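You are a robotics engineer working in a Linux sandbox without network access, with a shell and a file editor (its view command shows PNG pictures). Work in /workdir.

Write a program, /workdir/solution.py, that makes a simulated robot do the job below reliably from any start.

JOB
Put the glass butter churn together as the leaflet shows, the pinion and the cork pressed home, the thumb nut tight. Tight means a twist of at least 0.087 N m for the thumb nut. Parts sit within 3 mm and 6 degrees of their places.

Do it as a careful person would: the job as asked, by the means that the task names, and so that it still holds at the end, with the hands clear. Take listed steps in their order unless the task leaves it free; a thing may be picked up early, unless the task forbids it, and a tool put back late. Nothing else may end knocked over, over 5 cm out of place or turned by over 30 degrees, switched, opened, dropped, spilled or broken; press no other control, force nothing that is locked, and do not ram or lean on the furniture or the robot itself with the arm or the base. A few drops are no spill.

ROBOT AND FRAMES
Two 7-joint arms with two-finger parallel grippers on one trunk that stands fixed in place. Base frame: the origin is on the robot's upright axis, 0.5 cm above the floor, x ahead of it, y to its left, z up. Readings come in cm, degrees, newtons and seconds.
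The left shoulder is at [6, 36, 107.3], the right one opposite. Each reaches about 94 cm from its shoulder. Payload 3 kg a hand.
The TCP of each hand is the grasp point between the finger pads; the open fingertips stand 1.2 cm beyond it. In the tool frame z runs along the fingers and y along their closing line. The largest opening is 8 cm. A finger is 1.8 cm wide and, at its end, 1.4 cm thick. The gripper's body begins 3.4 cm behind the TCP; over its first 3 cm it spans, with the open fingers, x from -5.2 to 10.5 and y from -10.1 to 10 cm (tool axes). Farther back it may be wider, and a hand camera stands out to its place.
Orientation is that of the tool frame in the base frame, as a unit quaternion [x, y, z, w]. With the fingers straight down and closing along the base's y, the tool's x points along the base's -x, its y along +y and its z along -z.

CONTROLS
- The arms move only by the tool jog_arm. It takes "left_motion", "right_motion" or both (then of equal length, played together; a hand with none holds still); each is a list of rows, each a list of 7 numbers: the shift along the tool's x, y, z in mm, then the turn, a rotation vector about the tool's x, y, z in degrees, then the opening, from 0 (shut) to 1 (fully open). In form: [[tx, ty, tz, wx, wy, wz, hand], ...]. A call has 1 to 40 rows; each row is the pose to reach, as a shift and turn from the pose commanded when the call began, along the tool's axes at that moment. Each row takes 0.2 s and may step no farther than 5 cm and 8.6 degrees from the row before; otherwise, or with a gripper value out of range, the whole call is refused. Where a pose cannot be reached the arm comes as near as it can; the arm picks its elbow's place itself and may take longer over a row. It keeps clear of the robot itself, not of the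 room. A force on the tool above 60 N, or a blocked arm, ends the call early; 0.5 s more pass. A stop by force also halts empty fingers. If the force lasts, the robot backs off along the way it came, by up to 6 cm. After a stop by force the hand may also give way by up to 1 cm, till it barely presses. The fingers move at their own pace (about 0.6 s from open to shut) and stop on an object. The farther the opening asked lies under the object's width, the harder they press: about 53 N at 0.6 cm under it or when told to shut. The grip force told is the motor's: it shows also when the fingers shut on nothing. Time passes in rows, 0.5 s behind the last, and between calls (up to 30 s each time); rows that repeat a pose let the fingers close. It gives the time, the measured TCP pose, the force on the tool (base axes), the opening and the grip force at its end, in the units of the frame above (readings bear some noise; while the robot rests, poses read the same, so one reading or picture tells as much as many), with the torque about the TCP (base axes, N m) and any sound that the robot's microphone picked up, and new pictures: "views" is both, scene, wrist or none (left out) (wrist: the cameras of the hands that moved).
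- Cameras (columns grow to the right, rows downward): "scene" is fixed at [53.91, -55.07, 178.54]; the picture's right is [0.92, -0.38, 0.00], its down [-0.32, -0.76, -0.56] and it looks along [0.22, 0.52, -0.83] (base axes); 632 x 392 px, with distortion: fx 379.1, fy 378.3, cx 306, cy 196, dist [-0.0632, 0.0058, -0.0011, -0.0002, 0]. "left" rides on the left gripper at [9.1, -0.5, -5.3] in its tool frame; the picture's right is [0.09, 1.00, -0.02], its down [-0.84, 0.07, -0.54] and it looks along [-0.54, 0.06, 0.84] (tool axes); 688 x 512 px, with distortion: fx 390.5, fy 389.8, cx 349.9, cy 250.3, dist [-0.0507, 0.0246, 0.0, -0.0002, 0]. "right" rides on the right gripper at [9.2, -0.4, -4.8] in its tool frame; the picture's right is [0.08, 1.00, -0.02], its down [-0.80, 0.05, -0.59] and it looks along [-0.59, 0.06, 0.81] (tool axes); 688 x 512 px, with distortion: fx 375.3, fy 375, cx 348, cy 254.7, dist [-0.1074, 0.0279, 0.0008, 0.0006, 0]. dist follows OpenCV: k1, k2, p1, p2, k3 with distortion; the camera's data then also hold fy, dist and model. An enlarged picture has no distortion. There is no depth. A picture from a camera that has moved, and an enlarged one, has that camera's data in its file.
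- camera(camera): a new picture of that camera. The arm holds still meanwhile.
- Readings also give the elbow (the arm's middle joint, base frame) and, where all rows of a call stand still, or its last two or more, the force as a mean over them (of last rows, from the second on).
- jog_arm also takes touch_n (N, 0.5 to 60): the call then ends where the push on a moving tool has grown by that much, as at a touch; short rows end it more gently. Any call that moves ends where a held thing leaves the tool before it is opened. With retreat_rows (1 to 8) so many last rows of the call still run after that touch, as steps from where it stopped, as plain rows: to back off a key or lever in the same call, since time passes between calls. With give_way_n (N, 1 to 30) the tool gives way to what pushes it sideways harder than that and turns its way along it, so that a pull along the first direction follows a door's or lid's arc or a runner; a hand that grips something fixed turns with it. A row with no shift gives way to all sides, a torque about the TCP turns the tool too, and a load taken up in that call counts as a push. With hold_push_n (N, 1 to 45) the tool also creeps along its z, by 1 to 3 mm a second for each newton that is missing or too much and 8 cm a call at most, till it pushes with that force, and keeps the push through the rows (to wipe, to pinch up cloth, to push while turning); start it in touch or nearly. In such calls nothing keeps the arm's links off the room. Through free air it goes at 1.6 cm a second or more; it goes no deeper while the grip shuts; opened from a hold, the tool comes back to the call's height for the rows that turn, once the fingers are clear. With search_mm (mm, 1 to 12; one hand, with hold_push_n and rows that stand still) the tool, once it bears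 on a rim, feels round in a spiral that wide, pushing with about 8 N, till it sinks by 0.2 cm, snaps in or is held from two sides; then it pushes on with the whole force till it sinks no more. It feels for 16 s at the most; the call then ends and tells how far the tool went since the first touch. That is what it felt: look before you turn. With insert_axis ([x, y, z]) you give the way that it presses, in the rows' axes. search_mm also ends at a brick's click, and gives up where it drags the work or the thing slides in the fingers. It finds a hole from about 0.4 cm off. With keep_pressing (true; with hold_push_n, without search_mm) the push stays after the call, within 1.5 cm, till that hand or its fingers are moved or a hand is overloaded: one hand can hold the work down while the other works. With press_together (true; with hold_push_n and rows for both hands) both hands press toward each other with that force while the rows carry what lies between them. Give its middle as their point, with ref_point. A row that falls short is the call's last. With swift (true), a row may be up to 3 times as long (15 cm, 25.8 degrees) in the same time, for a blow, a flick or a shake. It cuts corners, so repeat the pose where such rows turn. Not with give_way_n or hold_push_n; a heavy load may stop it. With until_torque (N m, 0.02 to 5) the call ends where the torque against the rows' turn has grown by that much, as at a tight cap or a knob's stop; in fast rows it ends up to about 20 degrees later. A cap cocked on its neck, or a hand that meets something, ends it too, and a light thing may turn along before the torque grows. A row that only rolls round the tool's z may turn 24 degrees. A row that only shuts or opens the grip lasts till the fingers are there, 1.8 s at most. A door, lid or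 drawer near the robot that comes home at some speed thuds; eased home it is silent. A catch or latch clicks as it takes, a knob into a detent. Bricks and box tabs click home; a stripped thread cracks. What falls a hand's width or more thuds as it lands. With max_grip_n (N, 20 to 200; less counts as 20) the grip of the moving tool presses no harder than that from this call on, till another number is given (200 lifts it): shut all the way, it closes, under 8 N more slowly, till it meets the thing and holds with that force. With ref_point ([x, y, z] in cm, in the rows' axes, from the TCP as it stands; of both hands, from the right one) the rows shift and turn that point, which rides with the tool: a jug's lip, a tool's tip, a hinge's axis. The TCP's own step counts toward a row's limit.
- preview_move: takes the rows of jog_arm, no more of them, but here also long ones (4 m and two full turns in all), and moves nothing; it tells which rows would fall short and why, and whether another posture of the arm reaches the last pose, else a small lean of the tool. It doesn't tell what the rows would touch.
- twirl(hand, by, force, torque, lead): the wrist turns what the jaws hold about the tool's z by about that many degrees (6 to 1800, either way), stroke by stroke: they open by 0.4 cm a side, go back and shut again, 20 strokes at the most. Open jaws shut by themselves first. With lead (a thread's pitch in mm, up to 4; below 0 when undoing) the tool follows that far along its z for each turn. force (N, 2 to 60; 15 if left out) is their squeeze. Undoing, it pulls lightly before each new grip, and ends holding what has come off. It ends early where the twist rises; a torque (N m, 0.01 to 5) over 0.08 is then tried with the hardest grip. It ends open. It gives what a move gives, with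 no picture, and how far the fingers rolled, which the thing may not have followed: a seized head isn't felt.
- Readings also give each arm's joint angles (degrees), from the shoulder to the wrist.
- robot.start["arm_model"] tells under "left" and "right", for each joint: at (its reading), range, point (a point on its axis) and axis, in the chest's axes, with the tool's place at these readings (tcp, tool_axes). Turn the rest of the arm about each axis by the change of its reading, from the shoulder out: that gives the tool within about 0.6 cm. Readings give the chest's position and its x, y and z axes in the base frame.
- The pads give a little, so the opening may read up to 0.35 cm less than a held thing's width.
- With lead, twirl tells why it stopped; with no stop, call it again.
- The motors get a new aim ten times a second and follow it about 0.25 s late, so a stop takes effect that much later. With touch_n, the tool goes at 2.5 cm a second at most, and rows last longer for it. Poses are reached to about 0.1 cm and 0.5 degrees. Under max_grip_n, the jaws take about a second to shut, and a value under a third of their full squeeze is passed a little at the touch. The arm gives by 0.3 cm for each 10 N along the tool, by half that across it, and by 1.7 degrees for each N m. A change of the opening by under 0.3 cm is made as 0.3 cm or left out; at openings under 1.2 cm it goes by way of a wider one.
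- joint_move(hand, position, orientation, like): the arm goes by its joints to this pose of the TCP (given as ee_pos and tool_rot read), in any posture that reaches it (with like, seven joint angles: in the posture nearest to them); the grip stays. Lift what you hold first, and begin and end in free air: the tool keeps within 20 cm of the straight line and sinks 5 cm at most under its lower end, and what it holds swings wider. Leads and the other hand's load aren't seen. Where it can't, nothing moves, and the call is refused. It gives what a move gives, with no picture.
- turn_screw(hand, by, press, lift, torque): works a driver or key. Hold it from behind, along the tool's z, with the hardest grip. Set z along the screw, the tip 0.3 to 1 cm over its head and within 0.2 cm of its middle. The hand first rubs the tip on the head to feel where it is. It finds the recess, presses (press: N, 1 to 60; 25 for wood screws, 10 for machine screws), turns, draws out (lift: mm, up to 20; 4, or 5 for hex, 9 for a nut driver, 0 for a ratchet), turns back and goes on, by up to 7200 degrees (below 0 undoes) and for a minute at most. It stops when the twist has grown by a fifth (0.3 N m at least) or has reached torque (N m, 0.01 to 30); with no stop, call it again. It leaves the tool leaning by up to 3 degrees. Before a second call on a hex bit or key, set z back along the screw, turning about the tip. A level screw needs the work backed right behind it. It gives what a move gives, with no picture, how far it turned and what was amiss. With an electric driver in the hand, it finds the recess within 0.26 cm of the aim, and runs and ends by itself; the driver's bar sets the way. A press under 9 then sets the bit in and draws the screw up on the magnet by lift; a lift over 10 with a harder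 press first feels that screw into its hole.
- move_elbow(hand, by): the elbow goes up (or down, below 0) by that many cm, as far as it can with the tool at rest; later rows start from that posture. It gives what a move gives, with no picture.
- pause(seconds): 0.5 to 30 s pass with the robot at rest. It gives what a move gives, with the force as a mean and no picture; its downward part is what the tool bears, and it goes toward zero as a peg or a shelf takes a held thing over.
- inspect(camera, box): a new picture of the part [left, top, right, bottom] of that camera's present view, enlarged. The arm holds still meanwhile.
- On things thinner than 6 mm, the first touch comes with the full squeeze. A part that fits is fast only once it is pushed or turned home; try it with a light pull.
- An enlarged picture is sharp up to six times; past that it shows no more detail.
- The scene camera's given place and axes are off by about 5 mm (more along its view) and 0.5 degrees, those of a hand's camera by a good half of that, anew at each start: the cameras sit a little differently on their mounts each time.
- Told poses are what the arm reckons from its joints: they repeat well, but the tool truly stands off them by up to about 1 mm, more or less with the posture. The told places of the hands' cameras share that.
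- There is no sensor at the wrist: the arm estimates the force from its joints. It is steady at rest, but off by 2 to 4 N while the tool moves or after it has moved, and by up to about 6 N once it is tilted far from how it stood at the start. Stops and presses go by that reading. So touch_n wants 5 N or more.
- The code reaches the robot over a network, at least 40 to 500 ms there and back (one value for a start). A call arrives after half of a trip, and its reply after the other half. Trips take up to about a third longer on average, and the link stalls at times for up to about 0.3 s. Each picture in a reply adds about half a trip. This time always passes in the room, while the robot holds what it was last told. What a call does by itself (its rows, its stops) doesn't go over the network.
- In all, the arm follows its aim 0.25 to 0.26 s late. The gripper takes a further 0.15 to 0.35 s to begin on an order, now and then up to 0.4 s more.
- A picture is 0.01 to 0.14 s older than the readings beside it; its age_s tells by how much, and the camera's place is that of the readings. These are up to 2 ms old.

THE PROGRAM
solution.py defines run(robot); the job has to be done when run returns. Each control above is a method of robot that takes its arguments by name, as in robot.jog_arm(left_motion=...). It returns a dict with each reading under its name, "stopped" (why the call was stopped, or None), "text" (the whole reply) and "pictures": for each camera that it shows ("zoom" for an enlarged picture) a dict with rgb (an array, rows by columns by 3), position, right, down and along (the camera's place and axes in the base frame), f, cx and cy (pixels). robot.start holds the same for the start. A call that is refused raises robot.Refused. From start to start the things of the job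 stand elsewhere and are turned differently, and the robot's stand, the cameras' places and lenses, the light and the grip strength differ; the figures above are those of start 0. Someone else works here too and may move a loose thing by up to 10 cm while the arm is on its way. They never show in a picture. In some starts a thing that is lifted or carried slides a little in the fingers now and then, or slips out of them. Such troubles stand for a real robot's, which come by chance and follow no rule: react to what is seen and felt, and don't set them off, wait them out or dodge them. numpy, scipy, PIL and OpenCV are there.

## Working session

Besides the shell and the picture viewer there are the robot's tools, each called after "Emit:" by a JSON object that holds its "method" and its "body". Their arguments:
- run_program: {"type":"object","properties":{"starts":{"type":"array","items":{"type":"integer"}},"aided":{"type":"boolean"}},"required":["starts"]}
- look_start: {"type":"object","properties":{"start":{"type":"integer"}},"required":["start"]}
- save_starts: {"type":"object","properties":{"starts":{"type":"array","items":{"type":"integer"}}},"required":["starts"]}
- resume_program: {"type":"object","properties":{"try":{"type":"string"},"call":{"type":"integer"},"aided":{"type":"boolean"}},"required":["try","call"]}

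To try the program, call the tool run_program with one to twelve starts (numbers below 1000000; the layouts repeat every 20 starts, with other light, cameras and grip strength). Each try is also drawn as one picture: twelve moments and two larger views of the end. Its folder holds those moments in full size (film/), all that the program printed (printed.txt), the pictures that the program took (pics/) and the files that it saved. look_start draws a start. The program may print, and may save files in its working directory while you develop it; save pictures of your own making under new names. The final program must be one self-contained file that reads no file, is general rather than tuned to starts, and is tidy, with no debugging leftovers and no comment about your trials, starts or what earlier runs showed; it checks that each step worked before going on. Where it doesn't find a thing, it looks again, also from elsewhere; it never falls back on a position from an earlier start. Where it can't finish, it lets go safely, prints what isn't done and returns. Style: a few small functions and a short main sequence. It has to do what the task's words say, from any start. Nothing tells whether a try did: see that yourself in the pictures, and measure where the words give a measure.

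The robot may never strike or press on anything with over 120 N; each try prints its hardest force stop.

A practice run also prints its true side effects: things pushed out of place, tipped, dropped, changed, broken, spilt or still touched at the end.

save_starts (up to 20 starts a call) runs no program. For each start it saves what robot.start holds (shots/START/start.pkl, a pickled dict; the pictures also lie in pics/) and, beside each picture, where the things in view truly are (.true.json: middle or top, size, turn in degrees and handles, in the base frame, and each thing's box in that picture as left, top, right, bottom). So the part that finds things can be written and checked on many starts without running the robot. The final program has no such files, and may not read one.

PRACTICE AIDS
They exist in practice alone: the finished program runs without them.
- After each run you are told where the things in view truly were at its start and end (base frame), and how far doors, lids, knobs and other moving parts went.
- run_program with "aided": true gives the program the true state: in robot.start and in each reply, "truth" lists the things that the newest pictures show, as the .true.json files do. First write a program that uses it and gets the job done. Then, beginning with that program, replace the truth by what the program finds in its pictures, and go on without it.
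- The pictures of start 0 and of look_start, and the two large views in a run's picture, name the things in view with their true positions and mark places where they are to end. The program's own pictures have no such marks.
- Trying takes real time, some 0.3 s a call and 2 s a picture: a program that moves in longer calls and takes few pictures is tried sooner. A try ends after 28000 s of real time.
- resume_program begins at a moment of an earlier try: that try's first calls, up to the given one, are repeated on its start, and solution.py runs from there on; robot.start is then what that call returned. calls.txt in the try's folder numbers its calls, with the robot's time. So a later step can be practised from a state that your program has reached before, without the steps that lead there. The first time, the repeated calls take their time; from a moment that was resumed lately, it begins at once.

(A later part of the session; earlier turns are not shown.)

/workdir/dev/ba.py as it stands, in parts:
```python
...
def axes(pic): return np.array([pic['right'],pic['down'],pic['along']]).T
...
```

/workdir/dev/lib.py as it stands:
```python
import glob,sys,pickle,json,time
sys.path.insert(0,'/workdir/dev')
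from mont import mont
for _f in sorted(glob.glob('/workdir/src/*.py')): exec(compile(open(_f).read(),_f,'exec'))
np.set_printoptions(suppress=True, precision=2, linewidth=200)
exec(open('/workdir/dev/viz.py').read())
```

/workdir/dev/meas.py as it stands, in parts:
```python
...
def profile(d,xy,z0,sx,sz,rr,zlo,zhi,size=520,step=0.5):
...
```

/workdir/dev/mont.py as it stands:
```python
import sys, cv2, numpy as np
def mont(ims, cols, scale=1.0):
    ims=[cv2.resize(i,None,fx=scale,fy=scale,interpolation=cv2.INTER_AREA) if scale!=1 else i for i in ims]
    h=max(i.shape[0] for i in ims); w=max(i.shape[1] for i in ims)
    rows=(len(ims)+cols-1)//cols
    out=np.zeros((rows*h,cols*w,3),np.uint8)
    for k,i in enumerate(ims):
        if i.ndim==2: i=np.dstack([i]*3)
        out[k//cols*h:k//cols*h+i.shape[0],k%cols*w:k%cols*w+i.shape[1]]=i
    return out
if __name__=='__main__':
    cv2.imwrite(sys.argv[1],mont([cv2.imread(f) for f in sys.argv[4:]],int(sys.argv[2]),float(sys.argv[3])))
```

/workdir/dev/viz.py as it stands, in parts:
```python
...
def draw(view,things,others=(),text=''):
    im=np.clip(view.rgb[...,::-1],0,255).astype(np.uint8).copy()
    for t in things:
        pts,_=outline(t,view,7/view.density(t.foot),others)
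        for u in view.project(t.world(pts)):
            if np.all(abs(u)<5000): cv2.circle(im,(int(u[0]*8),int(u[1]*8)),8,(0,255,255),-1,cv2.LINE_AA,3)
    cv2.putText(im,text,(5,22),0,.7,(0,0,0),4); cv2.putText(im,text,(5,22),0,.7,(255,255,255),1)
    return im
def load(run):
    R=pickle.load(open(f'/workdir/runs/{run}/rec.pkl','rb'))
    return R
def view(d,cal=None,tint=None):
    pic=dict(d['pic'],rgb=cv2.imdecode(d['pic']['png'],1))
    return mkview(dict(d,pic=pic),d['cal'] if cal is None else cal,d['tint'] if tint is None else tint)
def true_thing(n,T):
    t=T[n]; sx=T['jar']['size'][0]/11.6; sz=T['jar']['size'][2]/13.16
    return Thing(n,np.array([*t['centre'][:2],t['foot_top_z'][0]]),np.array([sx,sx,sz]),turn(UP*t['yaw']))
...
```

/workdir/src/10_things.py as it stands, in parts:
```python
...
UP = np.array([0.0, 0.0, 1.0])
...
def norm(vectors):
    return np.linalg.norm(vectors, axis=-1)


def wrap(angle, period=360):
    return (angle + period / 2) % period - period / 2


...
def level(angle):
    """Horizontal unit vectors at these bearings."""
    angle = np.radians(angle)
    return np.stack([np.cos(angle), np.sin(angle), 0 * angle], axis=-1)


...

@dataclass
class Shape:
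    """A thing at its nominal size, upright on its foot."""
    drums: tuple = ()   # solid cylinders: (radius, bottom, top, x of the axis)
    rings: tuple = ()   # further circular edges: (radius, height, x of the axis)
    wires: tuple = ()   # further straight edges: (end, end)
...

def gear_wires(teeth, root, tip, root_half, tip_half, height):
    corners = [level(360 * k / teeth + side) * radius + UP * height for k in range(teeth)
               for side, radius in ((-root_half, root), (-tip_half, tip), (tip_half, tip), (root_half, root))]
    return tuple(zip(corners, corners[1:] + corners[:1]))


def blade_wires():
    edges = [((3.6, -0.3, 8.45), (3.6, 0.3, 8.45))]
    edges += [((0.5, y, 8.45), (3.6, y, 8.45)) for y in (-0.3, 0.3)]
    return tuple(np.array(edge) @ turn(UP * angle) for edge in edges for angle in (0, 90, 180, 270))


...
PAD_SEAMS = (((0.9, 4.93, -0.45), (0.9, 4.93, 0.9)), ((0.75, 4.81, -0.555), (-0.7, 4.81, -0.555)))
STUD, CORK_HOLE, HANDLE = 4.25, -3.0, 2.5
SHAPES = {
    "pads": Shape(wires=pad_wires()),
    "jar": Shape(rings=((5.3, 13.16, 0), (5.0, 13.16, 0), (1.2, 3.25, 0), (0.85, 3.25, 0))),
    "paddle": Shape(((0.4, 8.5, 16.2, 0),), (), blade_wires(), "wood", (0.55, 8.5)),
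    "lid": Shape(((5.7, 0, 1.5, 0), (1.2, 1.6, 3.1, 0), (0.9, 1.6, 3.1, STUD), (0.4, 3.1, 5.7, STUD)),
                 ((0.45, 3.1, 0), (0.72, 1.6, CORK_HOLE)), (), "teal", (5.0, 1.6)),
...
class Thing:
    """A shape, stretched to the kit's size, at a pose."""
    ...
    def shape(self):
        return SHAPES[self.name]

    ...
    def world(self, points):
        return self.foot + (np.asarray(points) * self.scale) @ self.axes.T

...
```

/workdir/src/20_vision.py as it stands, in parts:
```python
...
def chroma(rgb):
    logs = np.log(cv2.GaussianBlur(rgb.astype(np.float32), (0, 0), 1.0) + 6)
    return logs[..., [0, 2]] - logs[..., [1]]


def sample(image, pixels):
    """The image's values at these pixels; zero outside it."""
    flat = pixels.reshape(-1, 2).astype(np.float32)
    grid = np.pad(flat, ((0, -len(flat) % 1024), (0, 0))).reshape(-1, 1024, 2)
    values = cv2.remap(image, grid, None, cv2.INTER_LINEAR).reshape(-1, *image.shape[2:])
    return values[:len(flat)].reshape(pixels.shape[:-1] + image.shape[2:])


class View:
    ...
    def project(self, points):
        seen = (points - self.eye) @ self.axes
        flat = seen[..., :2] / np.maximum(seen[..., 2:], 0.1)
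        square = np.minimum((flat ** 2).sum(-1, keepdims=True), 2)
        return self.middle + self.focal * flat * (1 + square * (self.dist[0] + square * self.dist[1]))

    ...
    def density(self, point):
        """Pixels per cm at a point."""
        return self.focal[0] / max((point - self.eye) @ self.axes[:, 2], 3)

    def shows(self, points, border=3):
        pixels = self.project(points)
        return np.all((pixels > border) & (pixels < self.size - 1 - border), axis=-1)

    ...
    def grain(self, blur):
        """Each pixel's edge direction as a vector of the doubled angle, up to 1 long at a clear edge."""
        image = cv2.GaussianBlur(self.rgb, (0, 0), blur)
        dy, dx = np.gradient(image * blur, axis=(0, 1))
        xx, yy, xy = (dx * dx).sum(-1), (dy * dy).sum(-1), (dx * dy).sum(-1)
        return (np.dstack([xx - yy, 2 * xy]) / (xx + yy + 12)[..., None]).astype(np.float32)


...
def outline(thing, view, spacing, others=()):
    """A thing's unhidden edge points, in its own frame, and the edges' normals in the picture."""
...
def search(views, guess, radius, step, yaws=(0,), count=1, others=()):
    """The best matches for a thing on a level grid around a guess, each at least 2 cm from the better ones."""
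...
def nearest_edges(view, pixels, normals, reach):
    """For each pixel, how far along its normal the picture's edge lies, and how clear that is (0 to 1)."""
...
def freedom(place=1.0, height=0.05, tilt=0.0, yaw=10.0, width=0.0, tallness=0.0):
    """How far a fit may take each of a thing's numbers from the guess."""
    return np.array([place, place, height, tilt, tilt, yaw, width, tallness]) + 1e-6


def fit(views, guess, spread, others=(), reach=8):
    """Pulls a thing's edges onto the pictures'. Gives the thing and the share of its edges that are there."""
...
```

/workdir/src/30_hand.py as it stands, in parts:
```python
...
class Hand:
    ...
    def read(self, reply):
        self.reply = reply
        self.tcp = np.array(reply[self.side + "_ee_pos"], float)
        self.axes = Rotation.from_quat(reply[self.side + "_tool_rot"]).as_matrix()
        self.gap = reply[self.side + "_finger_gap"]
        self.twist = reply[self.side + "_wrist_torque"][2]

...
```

View /tmp/a.png

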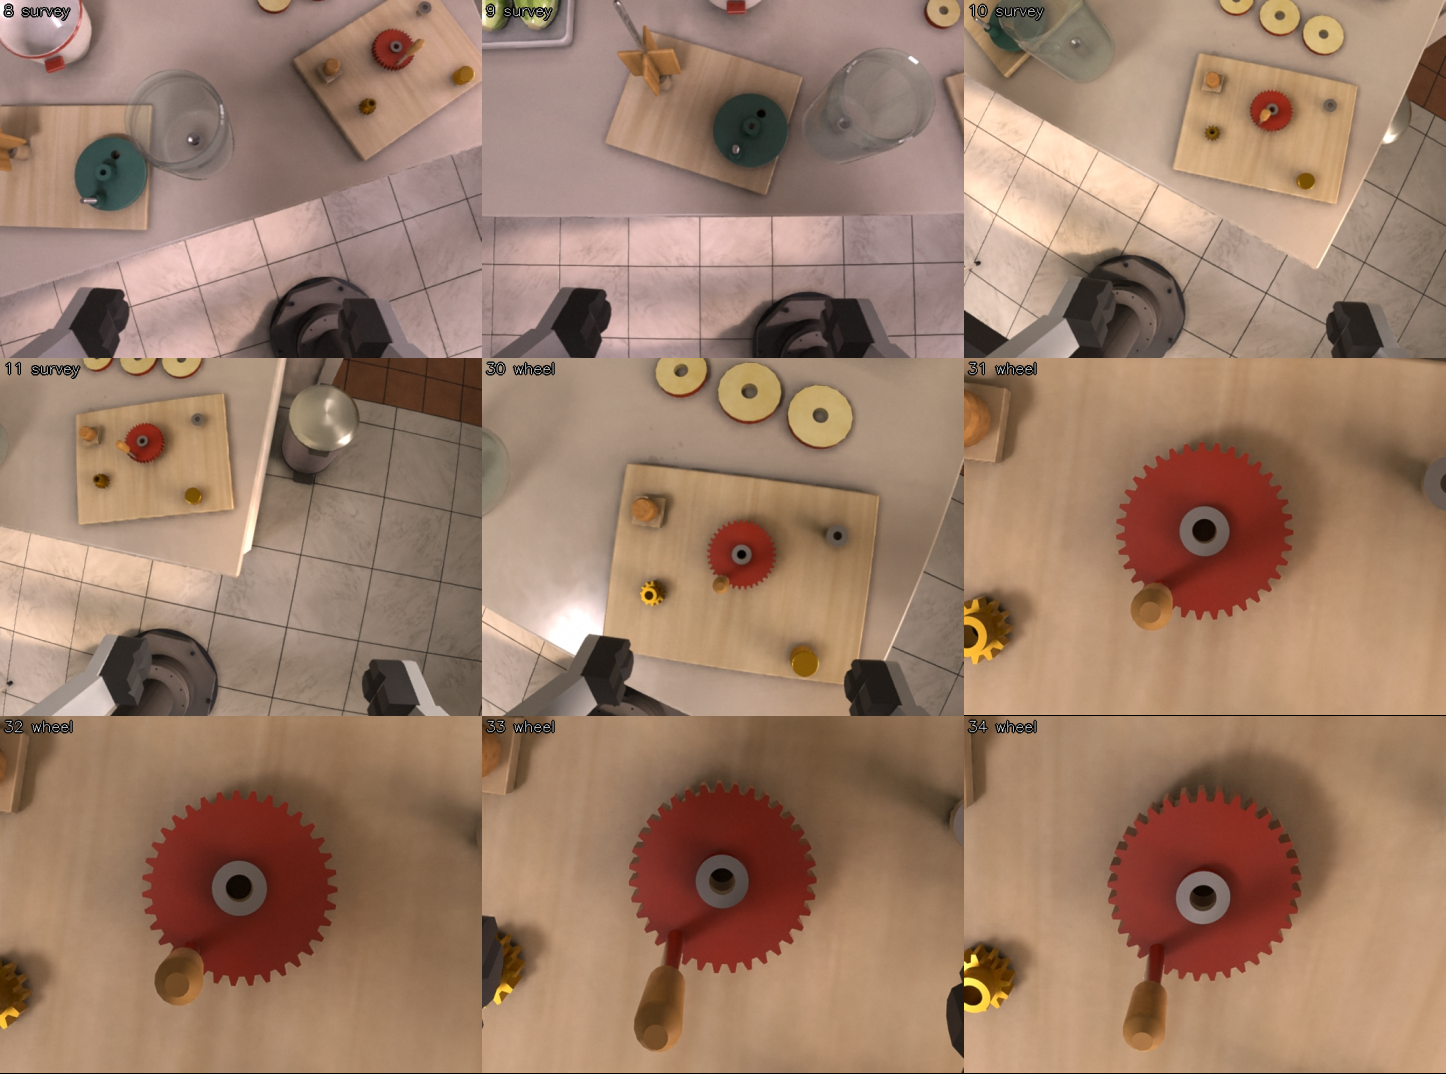

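```bash
cd /workdir && cat >> dev/viz.py <<'E'
def tint_of(R,side):
    return np.median(np.vstack([chroma(view(d).rgb)[:300].reshape(-1,2) for d in R if d['tag']=='survey' and d['side']==side]),0)
def zooms(R,n): return [d for d in R if d['tag']==n and 'dist' not in d['pic']]
STARTS=[20,21,22,23,25,30,33,36]
E
cat > /tmp/a.py <<'E'
exec(open('/workdir/dev/lib.py').read())
ims=[]
R=load(f'015_start{sys.argv[1]}')
for n,k in (('lid',2),('wheel',2),('paddle',0),('paddle',1),('jar',0),('pinion',1),('cork',1),('nut',2),('washer',2)):
    d=zooms(R,n)[k]; v=view(d,tint=tint_of(R,d['side'])); g=true_thing(n,d['T'])
    t,q=fit([v],search([v],g,1,.06,(-3,-1.5,0,1.5,3))[0],freedom(1,.5,0,5))
    ims.append(draw(v,[t],text=f'{q:.2f} {t.foot-g.foot} {wrap(t.yaw-g.yaw):.1f}'))
cv2.imwrite('/tmp/a.png',mont(ims,3,.95))
E
python3 /tmp/a.py 21
```

```text
(no output)
```

View /tmp/a.png

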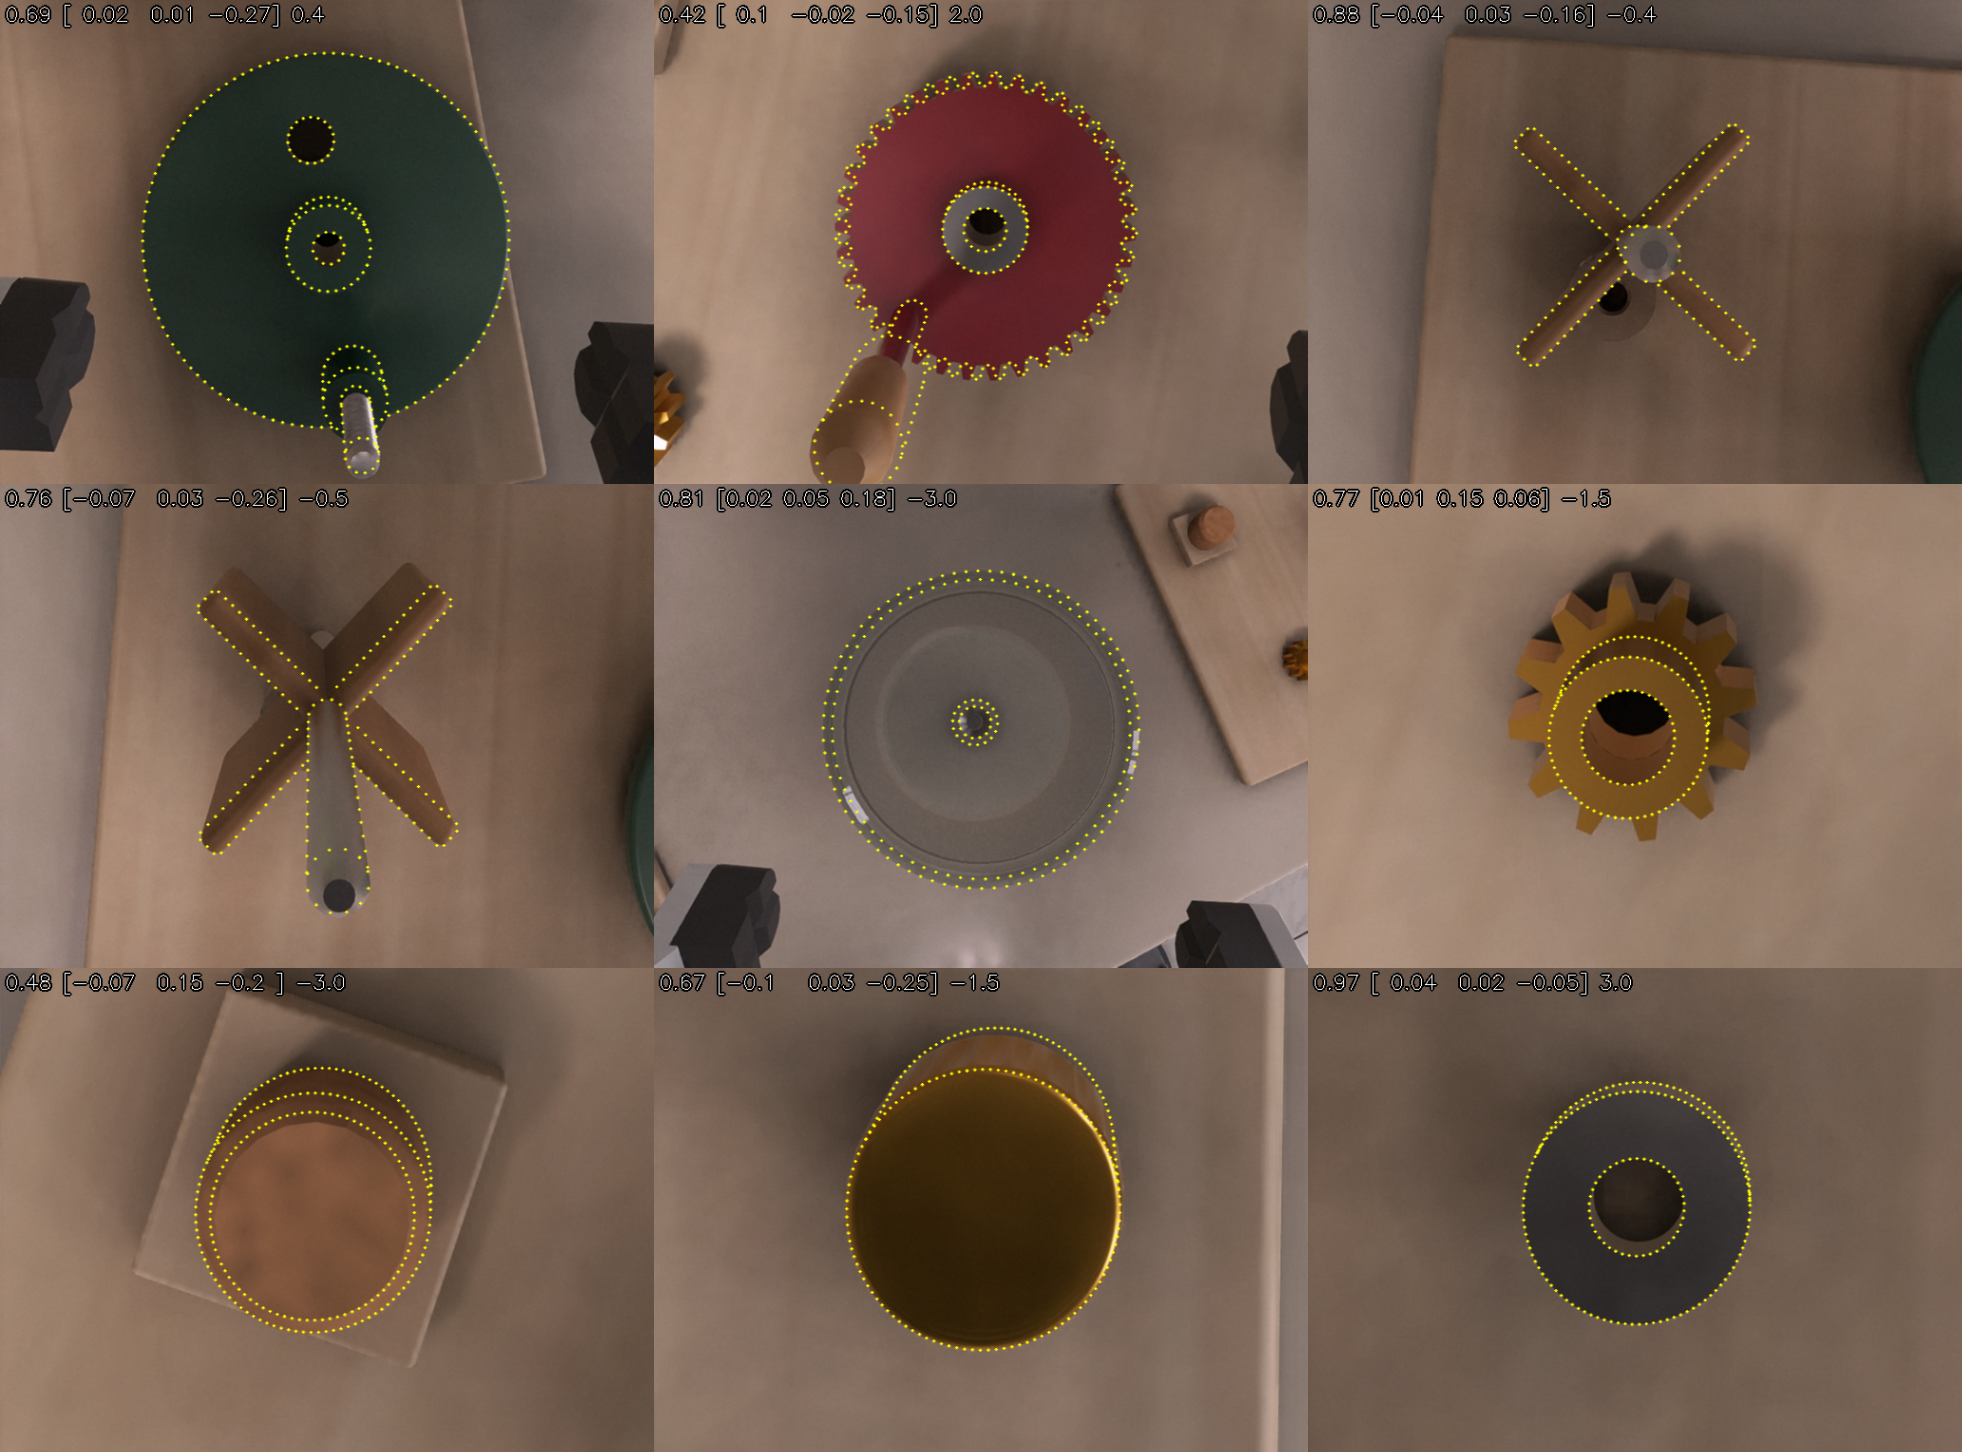

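```bash
cd /workdir && cat > /tmp/a.py <<'E'
exec(open('/workdir/dev/lib.py').read())
import meas
P=meas.load('runs/005_start4'); T=P['T']; sx,sz=.911,.993
S={}
for d in P['D']:
    if d['tag'].startswith('side'): S.setdefault(d['tag'][5:],[]).append(d)
def pr(n,x,a,k=0,step=.25):
    t=T[n]; return meas.profile(S[n][k],np.array(t['centre'][:2])+x*sx*level(t['yaw'])[:2],t['foot_top_z'][0],sx,sz,*a,size=400,step=step)
ims=[pr('crank wheel',2.5,(2,3,7)),pr('cork bung',0,(1.5,-.2,2.9)),pr('thumb nut',0,(1.7,-.9,2.5)),pr('churn lid',4.25,(2,2.4,6.4)),pr('churn paddle',0,(1.5,14,17)),pr('butter churn jar',0,(7,1,15),1,1)]
SHAPES['wheel']=Shape(((0.9,0.9,1.4,0),),((.45,1.4,0),),(),'red',(2.4,.9))
for s in STARTS:
    R=load(f'015_start{s}'); d=zooms(R,'wheel')[1]; v=view(d,tint=tint_of(R,'right')); g=true_thing('wheel',d['T'])
    t,q=fit([v],search([v],g,1,.06)[0],freedom(1,.01,0,0))
    a=np.arange(0,360,.25); r=np.arange(2.7,3.6,.01)
    pol=sample(v.rgb,v.project(t.world(level(a)[None]*r[:,None,None]+UP*.9))); c=pol[...,1]; lo,hi=np.median(c[:10]),np.median(c[-10:]); m=(c<(lo+c[-10:].mean(0))/2)
    rad=2.7+m.sum(0)*.01; rad[:100]=rad[-100:]=rad.mean(); F=np.fft.rfft(rad-rad.mean()); k=abs(F[10:]).argmax()+10
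    print(s,k,round(np.degrees(-np.angle(F[k]))/k,1),np.percentile(rad,[12,88]))
    if s==23:
        ph=wrap(a+np.degrees(np.angle(F[k]))/k,360/k); print(np.array([np.median(rad[abs(abs(ph)-x)<.2]) for x in np.arange(0,5.1,.4)]))
cv2.imwrite('/tmp/a.png',mont(ims,3))
E
python3 /tmp/a.py
```

```text
20 35 2.8 [2.96 3.27]
21 35 3.6 [2.96 3.27]
22 35 3.5 [2.97 3.29]
23 35 3.1 [2.97 3.28]
[3.28 3.28 3.28 3.27 3.23 3.17 3.1  3.06 3.01 2.98 2.97 2.97 2.97]
25 35 3.7 [2.99 3.3 ]
30 35 3.2 [2.977 3.29 ]
33 35 3.2 [2.98 3.29]
36 35 2.7 [2.98 3.29]
```

View /tmp/a.png

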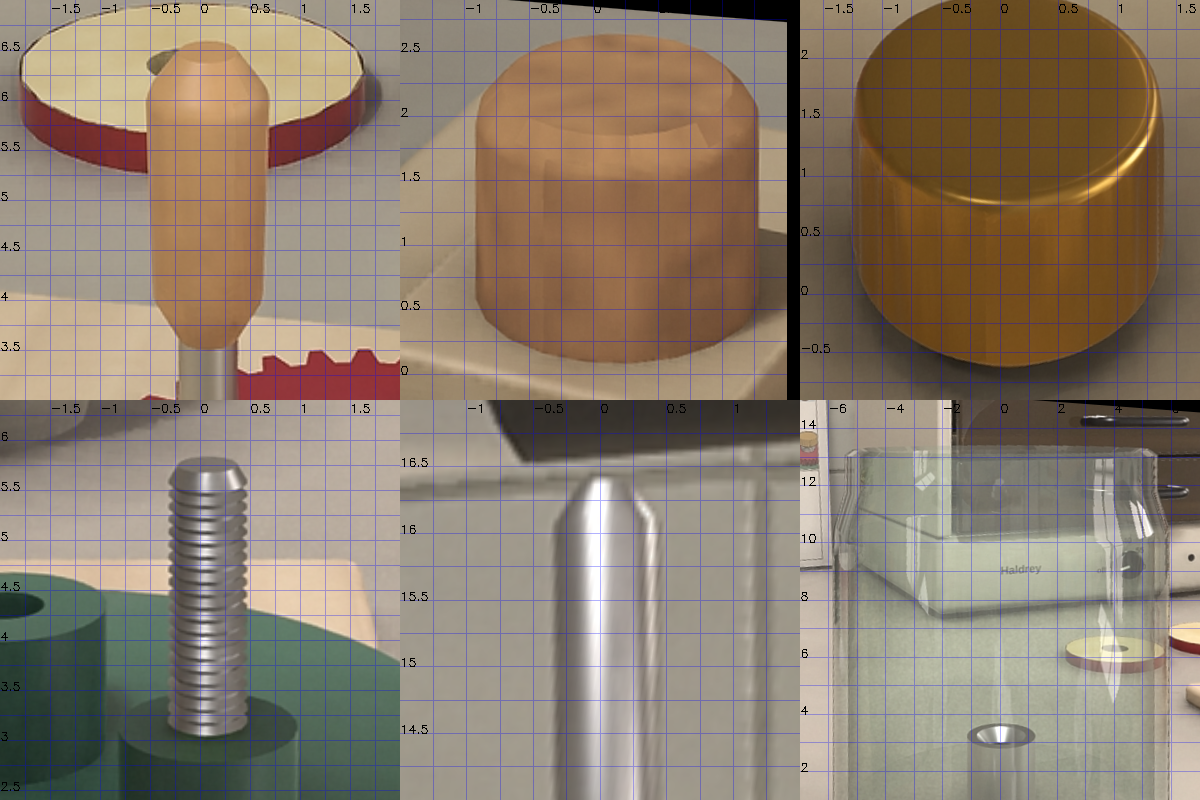

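```bash
cd /workdir && python3 - <<'E'
s=open('/workdir/src/10_things.py').read()
a=s.index("def gear_wires"); b=s.index("def blade_wires")
s=s[:a]+'''def gear_wires(teeth, root, tip):
    corners = [level(360 * (tooth + part) / teeth) * radius + UP * 0.9 for tooth in range(teeth)
               for part, radius in ((0, root), (0.17, tip), (0.45, tip), (0.62, root))]
    return tuple(zip(corners, corners[1:] + corners[:1]))


'''+s[b:]
a=s.index('    "paddle": Shape'); b=s.index("}\n\n\n@dataclass\nclass Thing")
s=s[:a]+'''    "paddle": Shape(((0.4, 8.5, 16.1, 0),), ((0.2, 16.4, 0),), blade_wires(), "wood", (0.55, 8.5)),
    "lid": Shape(((5.7, 0, 1.4, 0), (1.2, 1.6, 3.1, 0), (0.9, 1.6, 3.1, STUD), (0.4, 3.1, 5.62, STUD)),
                 ((0.45, 3.1, 0), (0.72, 1.6, CORK_HOLE), (0.28, 5.78, STUD)), (), "teal", (5.0, 1.6)),
    "pinion": Shape(((0.75, 0.9, 1.82, 0),), ((0.44, 1.82, 0),), gear_wires(12, 0.9, 1.21), "brass", (0.6, 1.82)),
    "wheel": Shape(((0.9, 0.9, 1.4, 0), (0.3, 0.9, 3.5, HANDLE), (0.59, 4.0, 6.0, HANDLE)),
                   ((0.45, 1.4, 0), (0.3, 6.47, HANDLE)), gear_wires(35, 2.97, 3.29), "red", (2.4, 0.9)),
    "washer": Shape(((1.05, 0, 0.3, 0),), ((0.44, 0.3, 0),), (), "steel", (0.75, 0.3)),
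    "nut": Shape(((1.28, 0.1, 1.65, 0),), (), (), "brass", (0.6, 1.72)),
    "cork": Shape(((1.09, 0.65, 1.9, 0),), ((0.88, 2.23, 0),), (), "wood", (0.6, 2.23)),
'''+s[b:]
open('/workdir/src/10_things.py','w').write(s)
E
cat > dev/gba.py <<'E'
exec(open('/workdir/dev/lib.py').read())
IDX={}; SIG=[]; BL=[]
def var(k,s):
    if k not in IDX: IDX[k]=len(SIG); SIG.append(s)
    return IDX[k]
for s in STARTS:
  R=load(f'015_start{s}'); TI={x:tint_of(R,x) for x in ('left','right')}
  for n in ('pads','lid','wheel','paddle','pinion','cork','nut','washer'):
    for k,d in enumerate(zooms(R,n)):
        if (s,n) in ((22,'nut'),(30,'washer')): continue
        side=d['side']; cal=[e for e in R if e['side']==side][-1]['cal']; v=view(d,cal,TI[side])
        if n=='pads': g=t=Thing('pads',v.tcp,np.ones(3),v.tool)
        else:
            g=true_thing(n,d['T']); t,q=fit([v],search([v],g,.7,.06)[0],freedom(1,.5,0,5))
        pts,nr=outline(t,v,5/v.density(t.foot)); ok=v.shows(t.world(pts),8); pts,nr=pts[ok],nr[ok]
        e,c=nearest_edges(v,v.project(t.world(pts)),nr,3); W=g.world(pts); u=v.project(W)
        y=e+((v.project(t.world(pts))-u)*nr).sum(1); J={}
        def add(key,sig,dW): J[var(key,sig)]=J.get(var(key,sig),0)+((v.project(W+dW*1e-3)-u)*nr).sum(1)*1e3
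        for i in range(3):
            add(('cs',s,side,i),1,-v.tool[:,i]); add(('ct',s,side,i),.6,-np.cross(v.tool[:,i],W-v.tcp)*np.pi/180)
            if n!='pads': add(('o',s,n,i),(.1,.1,.04)[i],np.eye(3)[i]); add(('v',s,n,k,i),.02,np.eye(3)[i]); add(('b',s,side,i),.07,np.eye(3)[i])
            else: add(('pad',i),.3,v.tool[:,i]*(np.sign(pts[:,[1]]) if i==1 else 1))
        J[var(('f',s,side),.02)]=((u-v.middle)*nr).sum(1)
        if n!='pads':
            add(('o',s,n,3),.5,np.cross(UP,W-g.foot)*np.pi/180); add(('sx',s),.003,(W-g.foot)*[1,1,0]); add(('sz',s),.003,(W-g.foot)*UP)
            used=np.zeros(len(pts),bool)
            for r,z0,z1,x in [*g.shape.drums,*[(r,z,z,x) for r,z,x in g.shape.rings]]:
                rad=(pts-[x,0,0])*[1,1,0]; m=(abs(norm(rad)-r)<1e-4)&(pts[:,2]>z0-1e-4)&(pts[:,2]<z1+1e-4); used|=m
                f=((pts[:,2]-z0+1e-9)/(z1-z0+1e-9))
                for z,w in ((z0,1-f),(z1,f)):
                    add(('d',n,r,z,'r'),.05,(rad/r)@g.axes.T*(m*w)[:,None]); add(('d',n,r,z,'z'),.1,UP*(m*w)[:,None])
                if x: add(('d',n,x,0,'x'),.1,g.axes[:,0]*m[:,None])
            if (~used).any(): add(('d',n,0,0,'r'),.1,(pts*[1,1,0]/norm(pts[:,:2])[:,None])@g.axes.T*~used[:,None]); add(('d',n,0,0,'z'),.1,UP*~used[:,None])
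        BL.append((np.array(list(J)),np.column_stack(list(J.values())),y,c,e,n))
SIG=np.array(SIG); x=None
for it in range(8):
    N=np.diag(SIG**-2.); b=np.zeros(len(SIG))
    for ix,J,y,c,e,n in BL:
        r=e if it<2 else y-J@x[ix]; w=.3*c**2/(1+(r/(3 if it<4 else 1.5))**2)**2
        N[np.ix_(ix,ix)]+=(J.T*w)@J; b[ix]+=(J.T*w)@y
    x=np.linalg.solve(N,b)
sd=np.sqrt(np.diag(np.linalg.inv(N))); X=lambda *k:x[IDX[k]]
for s in STARTS:
    print(s,*[f"{side[0]} {np.array([X('cs',s,side,i) for i in range(3)])} {np.array([X('ct',s,side,i) for i in range(3)])} f{X('f',s,side)*100:.2f}" for side in ('left','right')])
print('sd',[round(float(sd[IDX[(k,20,'right',i)]]),3) for k in ('cs','ct') for i in range(3)],sd[IDX[('f',20,'right')]])
print('pad',[(round(float(X('pad',i)),3),round(float(sd[IDX[('pad',i)]]),3)) for i in range(3)])
for n in SHAPES: print(n,*[f"({k[2]},{k[3]}){k[4]}{x[i]:+.3f}±{sd[i]:.2f}" for k,i in IDX.items() if k[0]=='d' and k[1]==n])
E
time python3 dev/gba.py
```

```text
20 l [0.01 0.01 0.  ] [0.08 0.27 0.11] f-0.10 r [ 0.   -0.01  0.02] [-0.22 -0.02 -0.38] f-0.31
21 l [-0.   -0.    0.02] [-0.06 -0.01 -0.03] f-0.38 r [ 0.01 -0.02  0.01] [-0.33  0.25 -0.39] f-0.23
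22 l [-0.01 -0.01  0.02] [-0.19  0.02 -0.28] f-0.41 r [ 0.02  0.01 -0.01] [ 0.1  -0.04  0.12] f0.06
23 l [ 0.01 -0.01 -0.  ] [-0.12 -0.13 -0.19] f-0.03 r [ 0.02 -0.01 -0.02] [-0.08 -0.04 -0.16] f0.15
25 l [ 0.03  0.   -0.02] [ 0.05  0.13 -0.07] f0.23 r [ 0.01  0.02 -0.  ] [ 0.2  -0.17  0.32] f-0.03
30 l [-0.    0.01  0.02] [ 0.09 -0.11  0.11] f-0.33 r [ 0.03 -0.   -0.02] [-0.04 -0.31 -0.04] f0.24
33 l [-0.   -0.01  0.01] [-0.19  0.07 -0.27] f-0.23 r [ 0.01 -0.    0.01] [-0.08  0.11 -0.13] f-0.26
36 l [ 0.01 -0.01  0.  ] [-0.09 -0.2  -0.13] f-0.14 r [ 0.02 -0.   -0.01] [-0.01 -0.05 -0.04] f0.05
sd [0.015, 0.003, 0.022, 0.027, 0.042, 0.047] 0.002307276394754304
pad [(0.003, 0.012), (0.007, 0.005), (0.002, 0.013)]
pads
jar
paddle (0.4,8.5)r-0.003±0.00 (0.4,8.5)z+0.050±0.05 (0.4,16.1)r+0.003±0.00 (0.4,16.1)z-0.049±0.03 (0.2,16.4)r-0.003±0.00 (0.2,16.4)z-0.024±0.03 (0,0)r-0.010±0.01 (0,0)z-0.058±0.04
lid (5.7,0)r-0.014±0.01 (5.7,0)z-0.078±0.05 (5.7,1.4)r+0.002±0.01 (5.7,1.4)z-0.061±0.02 (1.2,1.6)r+0.005±0.01 (1.2,1.6)z-0.104±0.03 (1.2,3.1)r+0.006±0.00 (1.2,3.1)z+0.021±0.02 (0.9,1.6)r+0.004±0.00 (0.9,1.6)z-0.099±0.03 (0.9,3.1)r+0.000±0.00 (0.9,3.1)z+0.019±0.02 (4.25,0)x+0.062±0.01 (0.4,3.1)r-0.002±0.00 (0.4,3.1)z+0.085±0.03 (0.4,5.62)r+0.005±0.00 (0.4,5.62)z-0.070±0.02 (0.45,3.1)r+0.015±0.00 (0.45,3.1)z+0.029±0.02 (0.72,1.6)r+0.008±0.00 (0.72,1.6)z-0.104±0.03 (-3.0,0)x-0.005±0.01 (0.28,5.78)r+0.010±0.00 (0.28,5.78)z-0.008±0.02
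pinion (0.75,0.9)r+0.001±0.00 (0.75,0.9)z+0.072±0.04 (0.75,1.82)r+0.001±0.00 (0.75,1.82)z+0.046±0.03 (0.44,1.82)r+0.002±0.00 (0.44,1.82)z+0.056±0.03 (0,0)r+0.026±0.00 (0,0)z+0.062±0.04
wheel (0.9,0.9)r-0.005±0.00 (0.9,0.9)z-0.054±0.03 (0.9,1.4)r+0.007±0.00 (0.9,1.4)z-0.125±0.02 (0.3,0.9)r+0.027±0.00 (0.3,0.9)z+0.016±0.03 (0.3,3.5)r+0.004±0.01 (0.3,3.5)z-0.034±0.03 (2.5,0)x+0.029±0.00 (0.59,4.0)r-0.002±0.00 (0.59,4.0)z-0.058±0.03 (0.59,6.0)r+0.005±0.00 (0.59,6.0)z-0.034±0.02 (0.45,1.4)r-0.005±0.00 (0.45,1.4)z-0.117±0.02 (0.3,6.47)r-0.001±0.00 (0.3,6.47)z-0.028±0.02 (0,0)r+0.007±0.00 (0,0)z-0.037±0.02
washer (1.05,0)r+0.002±0.00 (1.05,0)z-0.025±0.03 (1.05,0.3)r+0.001±0.00 (1.05,0.3)z-0.016±0.03 (0.44,0.3)r-0.008±0.00 (0.44,0.3)z-0.014±0.03
nut (1.28,0.1)r+0.009±0.00 (1.28,0.1)z+0.103±0.04 (1.28,1.65)r+0.004±0.00 (1.28,1.65)z-0.035±0.03
cork (1.09,0.65)r+0.006±0.00 (1.09,0.65)z-0.047±0.04 (1.09,1.9)r+0.003±0.00 (1.09,1.9)z+0.063±0.04 (0.88,2.23)r+0.014±0.00 (0.88,2.23)z-0.009±0.04
real	0m14.335s
user	0m13.405s
sys	0m0.760s
```

```bash
cd /workdir && python3 - <<'E'
s=open('/workdir/src/10_things.py').read()
a=s.index('    "paddle": Shape'); b=s.index("}\n\n\n@dataclass\nclass Thing")
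s=s[:a]+'''    "paddle": Shape(((0.4, 8.5, 16.07, 0),), ((0.2, 16.4, 0),), blade_wires(), "wood", (0.55, 8.5)),
    "lid": Shape(((5.7, 0, 1.35, 0), (1.205, 1.5, 3.12, 0), (0.9, 1.5, 3.12, STUD), (0.4, 3.12, 5.56, STUD)),
                 ((0.465, 3.12, 0), (0.728, 1.5, CORK_HOLE), (0.29, 5.78, STUD)), (), "teal", (5.0, 1.5)),
    "pinion": Shape(((0.752, 0.92, 1.83, 0),), ((0.443, 1.83, 0),), gear_wires(12, 0.925, 1.235), "brass", (0.6, 1.83)),
    "wheel": Shape(((0.905, 0.87, 1.29, 0), (0.32, 0.87, 3.5, HANDLE), (0.59, 3.95, 5.97, HANDLE)),
                   ((0.445, 1.29, 0), (0.3, 6.45, HANDLE)), gear_wires(35, 2.975, 3.295), "red", (2.4, 0.87)),
    "washer": Shape(((1.05, 0, 0.3, 0),), ((0.432, 0.3, 0),), (), "steel", (0.75, 0.3)),
    "nut": Shape(((1.285, 0.2, 1.62, 0),), (), (), "brass", (0.6, 1.72)),
    "cork": Shape(((1.095, 0.6, 1.95, 0),), ((0.895, 2.23, 0),), (), "wood", (0.6, 2.23)),
'''+s[b:]
s=s.replace("4.25, -3.0, 2.5","4.31, -3.0, 2.53").replace("UP * 0.9 for tooth","UP * 0.89 for tooth").replace("8.45","8.4")
open('/workdir/src/10_things.py','w').write(s)
E
cat > /tmp/a.py <<'E'
exec(open('/workdir/dev/lib.py').read())
rr=np.arange(0.3,6.5,.05); zz=np.arange(14,-.5,-.1); a=np.arange(0,360,6.); M=0; N=0; ims=[]
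P=level(a)[None,None]*rr[None,:,None,None]+zz[:,None,None,None]*UP; D=level(a+90)*.01
for s in STARTS:
    R=load(f'015_start{s}')
    for d in R:
        if not('dist' in d['pic'] or d['tag']=='jar') or d['tag'] in('','pads'): continue
        v=view(d); g=true_thing('jar',d['T'])
        if not v.shows(g.world([[0,0,13],[0,0,0]]),50).all(): continue
        u=v.project(g.world(P)); t=v.project(g.world(P+D))-u; t/=norm(t)[...,None]; e=sample(v.grain(1.0),u)
        M=M-(e[...,0]*(t[...,0]**2-t[...,1]**2)+2*e[...,1]*t[...,0]*t[...,1]).mean(-1); N+=1
    d=[d for d in R if d['tag']=='survey'][0]; v=view(d); c=v.project(g.world(UP*8)); ims.append(cv2.resize(cv2.getRectSubPix(draw(v,[]),(240,200),tuple(c)),(372,310)))
im=cv2.resize(np.clip(M/N*600,0,255).astype(np.uint8),(372,310))
for r in range(1,7): cv2.putText(im,str(r),(int((r-.3)*60)-3,305),0,.4,255)
for z in range(0,14,2): cv2.putText(im,str(z),(150,int((14-z)*310/14.5)+4),0,.4,255)
from scipy.ndimage import maximum_filter
M/=N; print(N,[(round(rr[j],2).item(),round(zz[i],1).item(),round(M[i,j],2).item()) for i,j in zip(*np.where((M==maximum_filter(M,(9,5)))&(M>.1)))])
cv2.imwrite('/tmp/a.png',mont(ims+[im],3))
E
python3 /tmp/a.py
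```

```text
36 [(2.85, 13.8, 0.11), (0.5, 13.7, 0.12), (2.95, 13.3, 0.12), (0.7, 13.0, 0.17), (5.45, 12.9, 0.41), (3.1, 12.5, 0.12), (0.75, 12.4, 0.18), (4.9, 12.2, 0.49), (3.25, 11.7, 0.13), (0.55, 11.1, 0.17), (0.8, 11.0, 0.17), (5.3, 10.6, 0.48), (5.8, 10.4, 0.37), (6.45, 9.6, 0.26), (0.9, 9.0, 0.17), (3.8, 8.8, 0.17), (5.85, 8.7, 0.44), (1.0, 6.6, 0.23), (0.35, 6.1, 0.12), (0.3, 5.4, 0.12), (4.8, 5.3, 0.17), (5.95, 4.0, 0.12), (5.15, 3.6, 0.2), (5.9, 3.4, 0.12), (6.4, 3.2, 0.12), (0.9, 3.1, 0.54), (1.2, 3.0, 0.43), (0.4, 2.4, 0.33), (1.6, 1.6, 0.22), (1.3, 0.9, 0.31), (0.95, 0.8, 0.36), (5.3, 0.8, 0.37), (5.8, 0.4, 0.28), (0.45, -0.3, 0.23), (5.5, -0.3, 0.35)]
```

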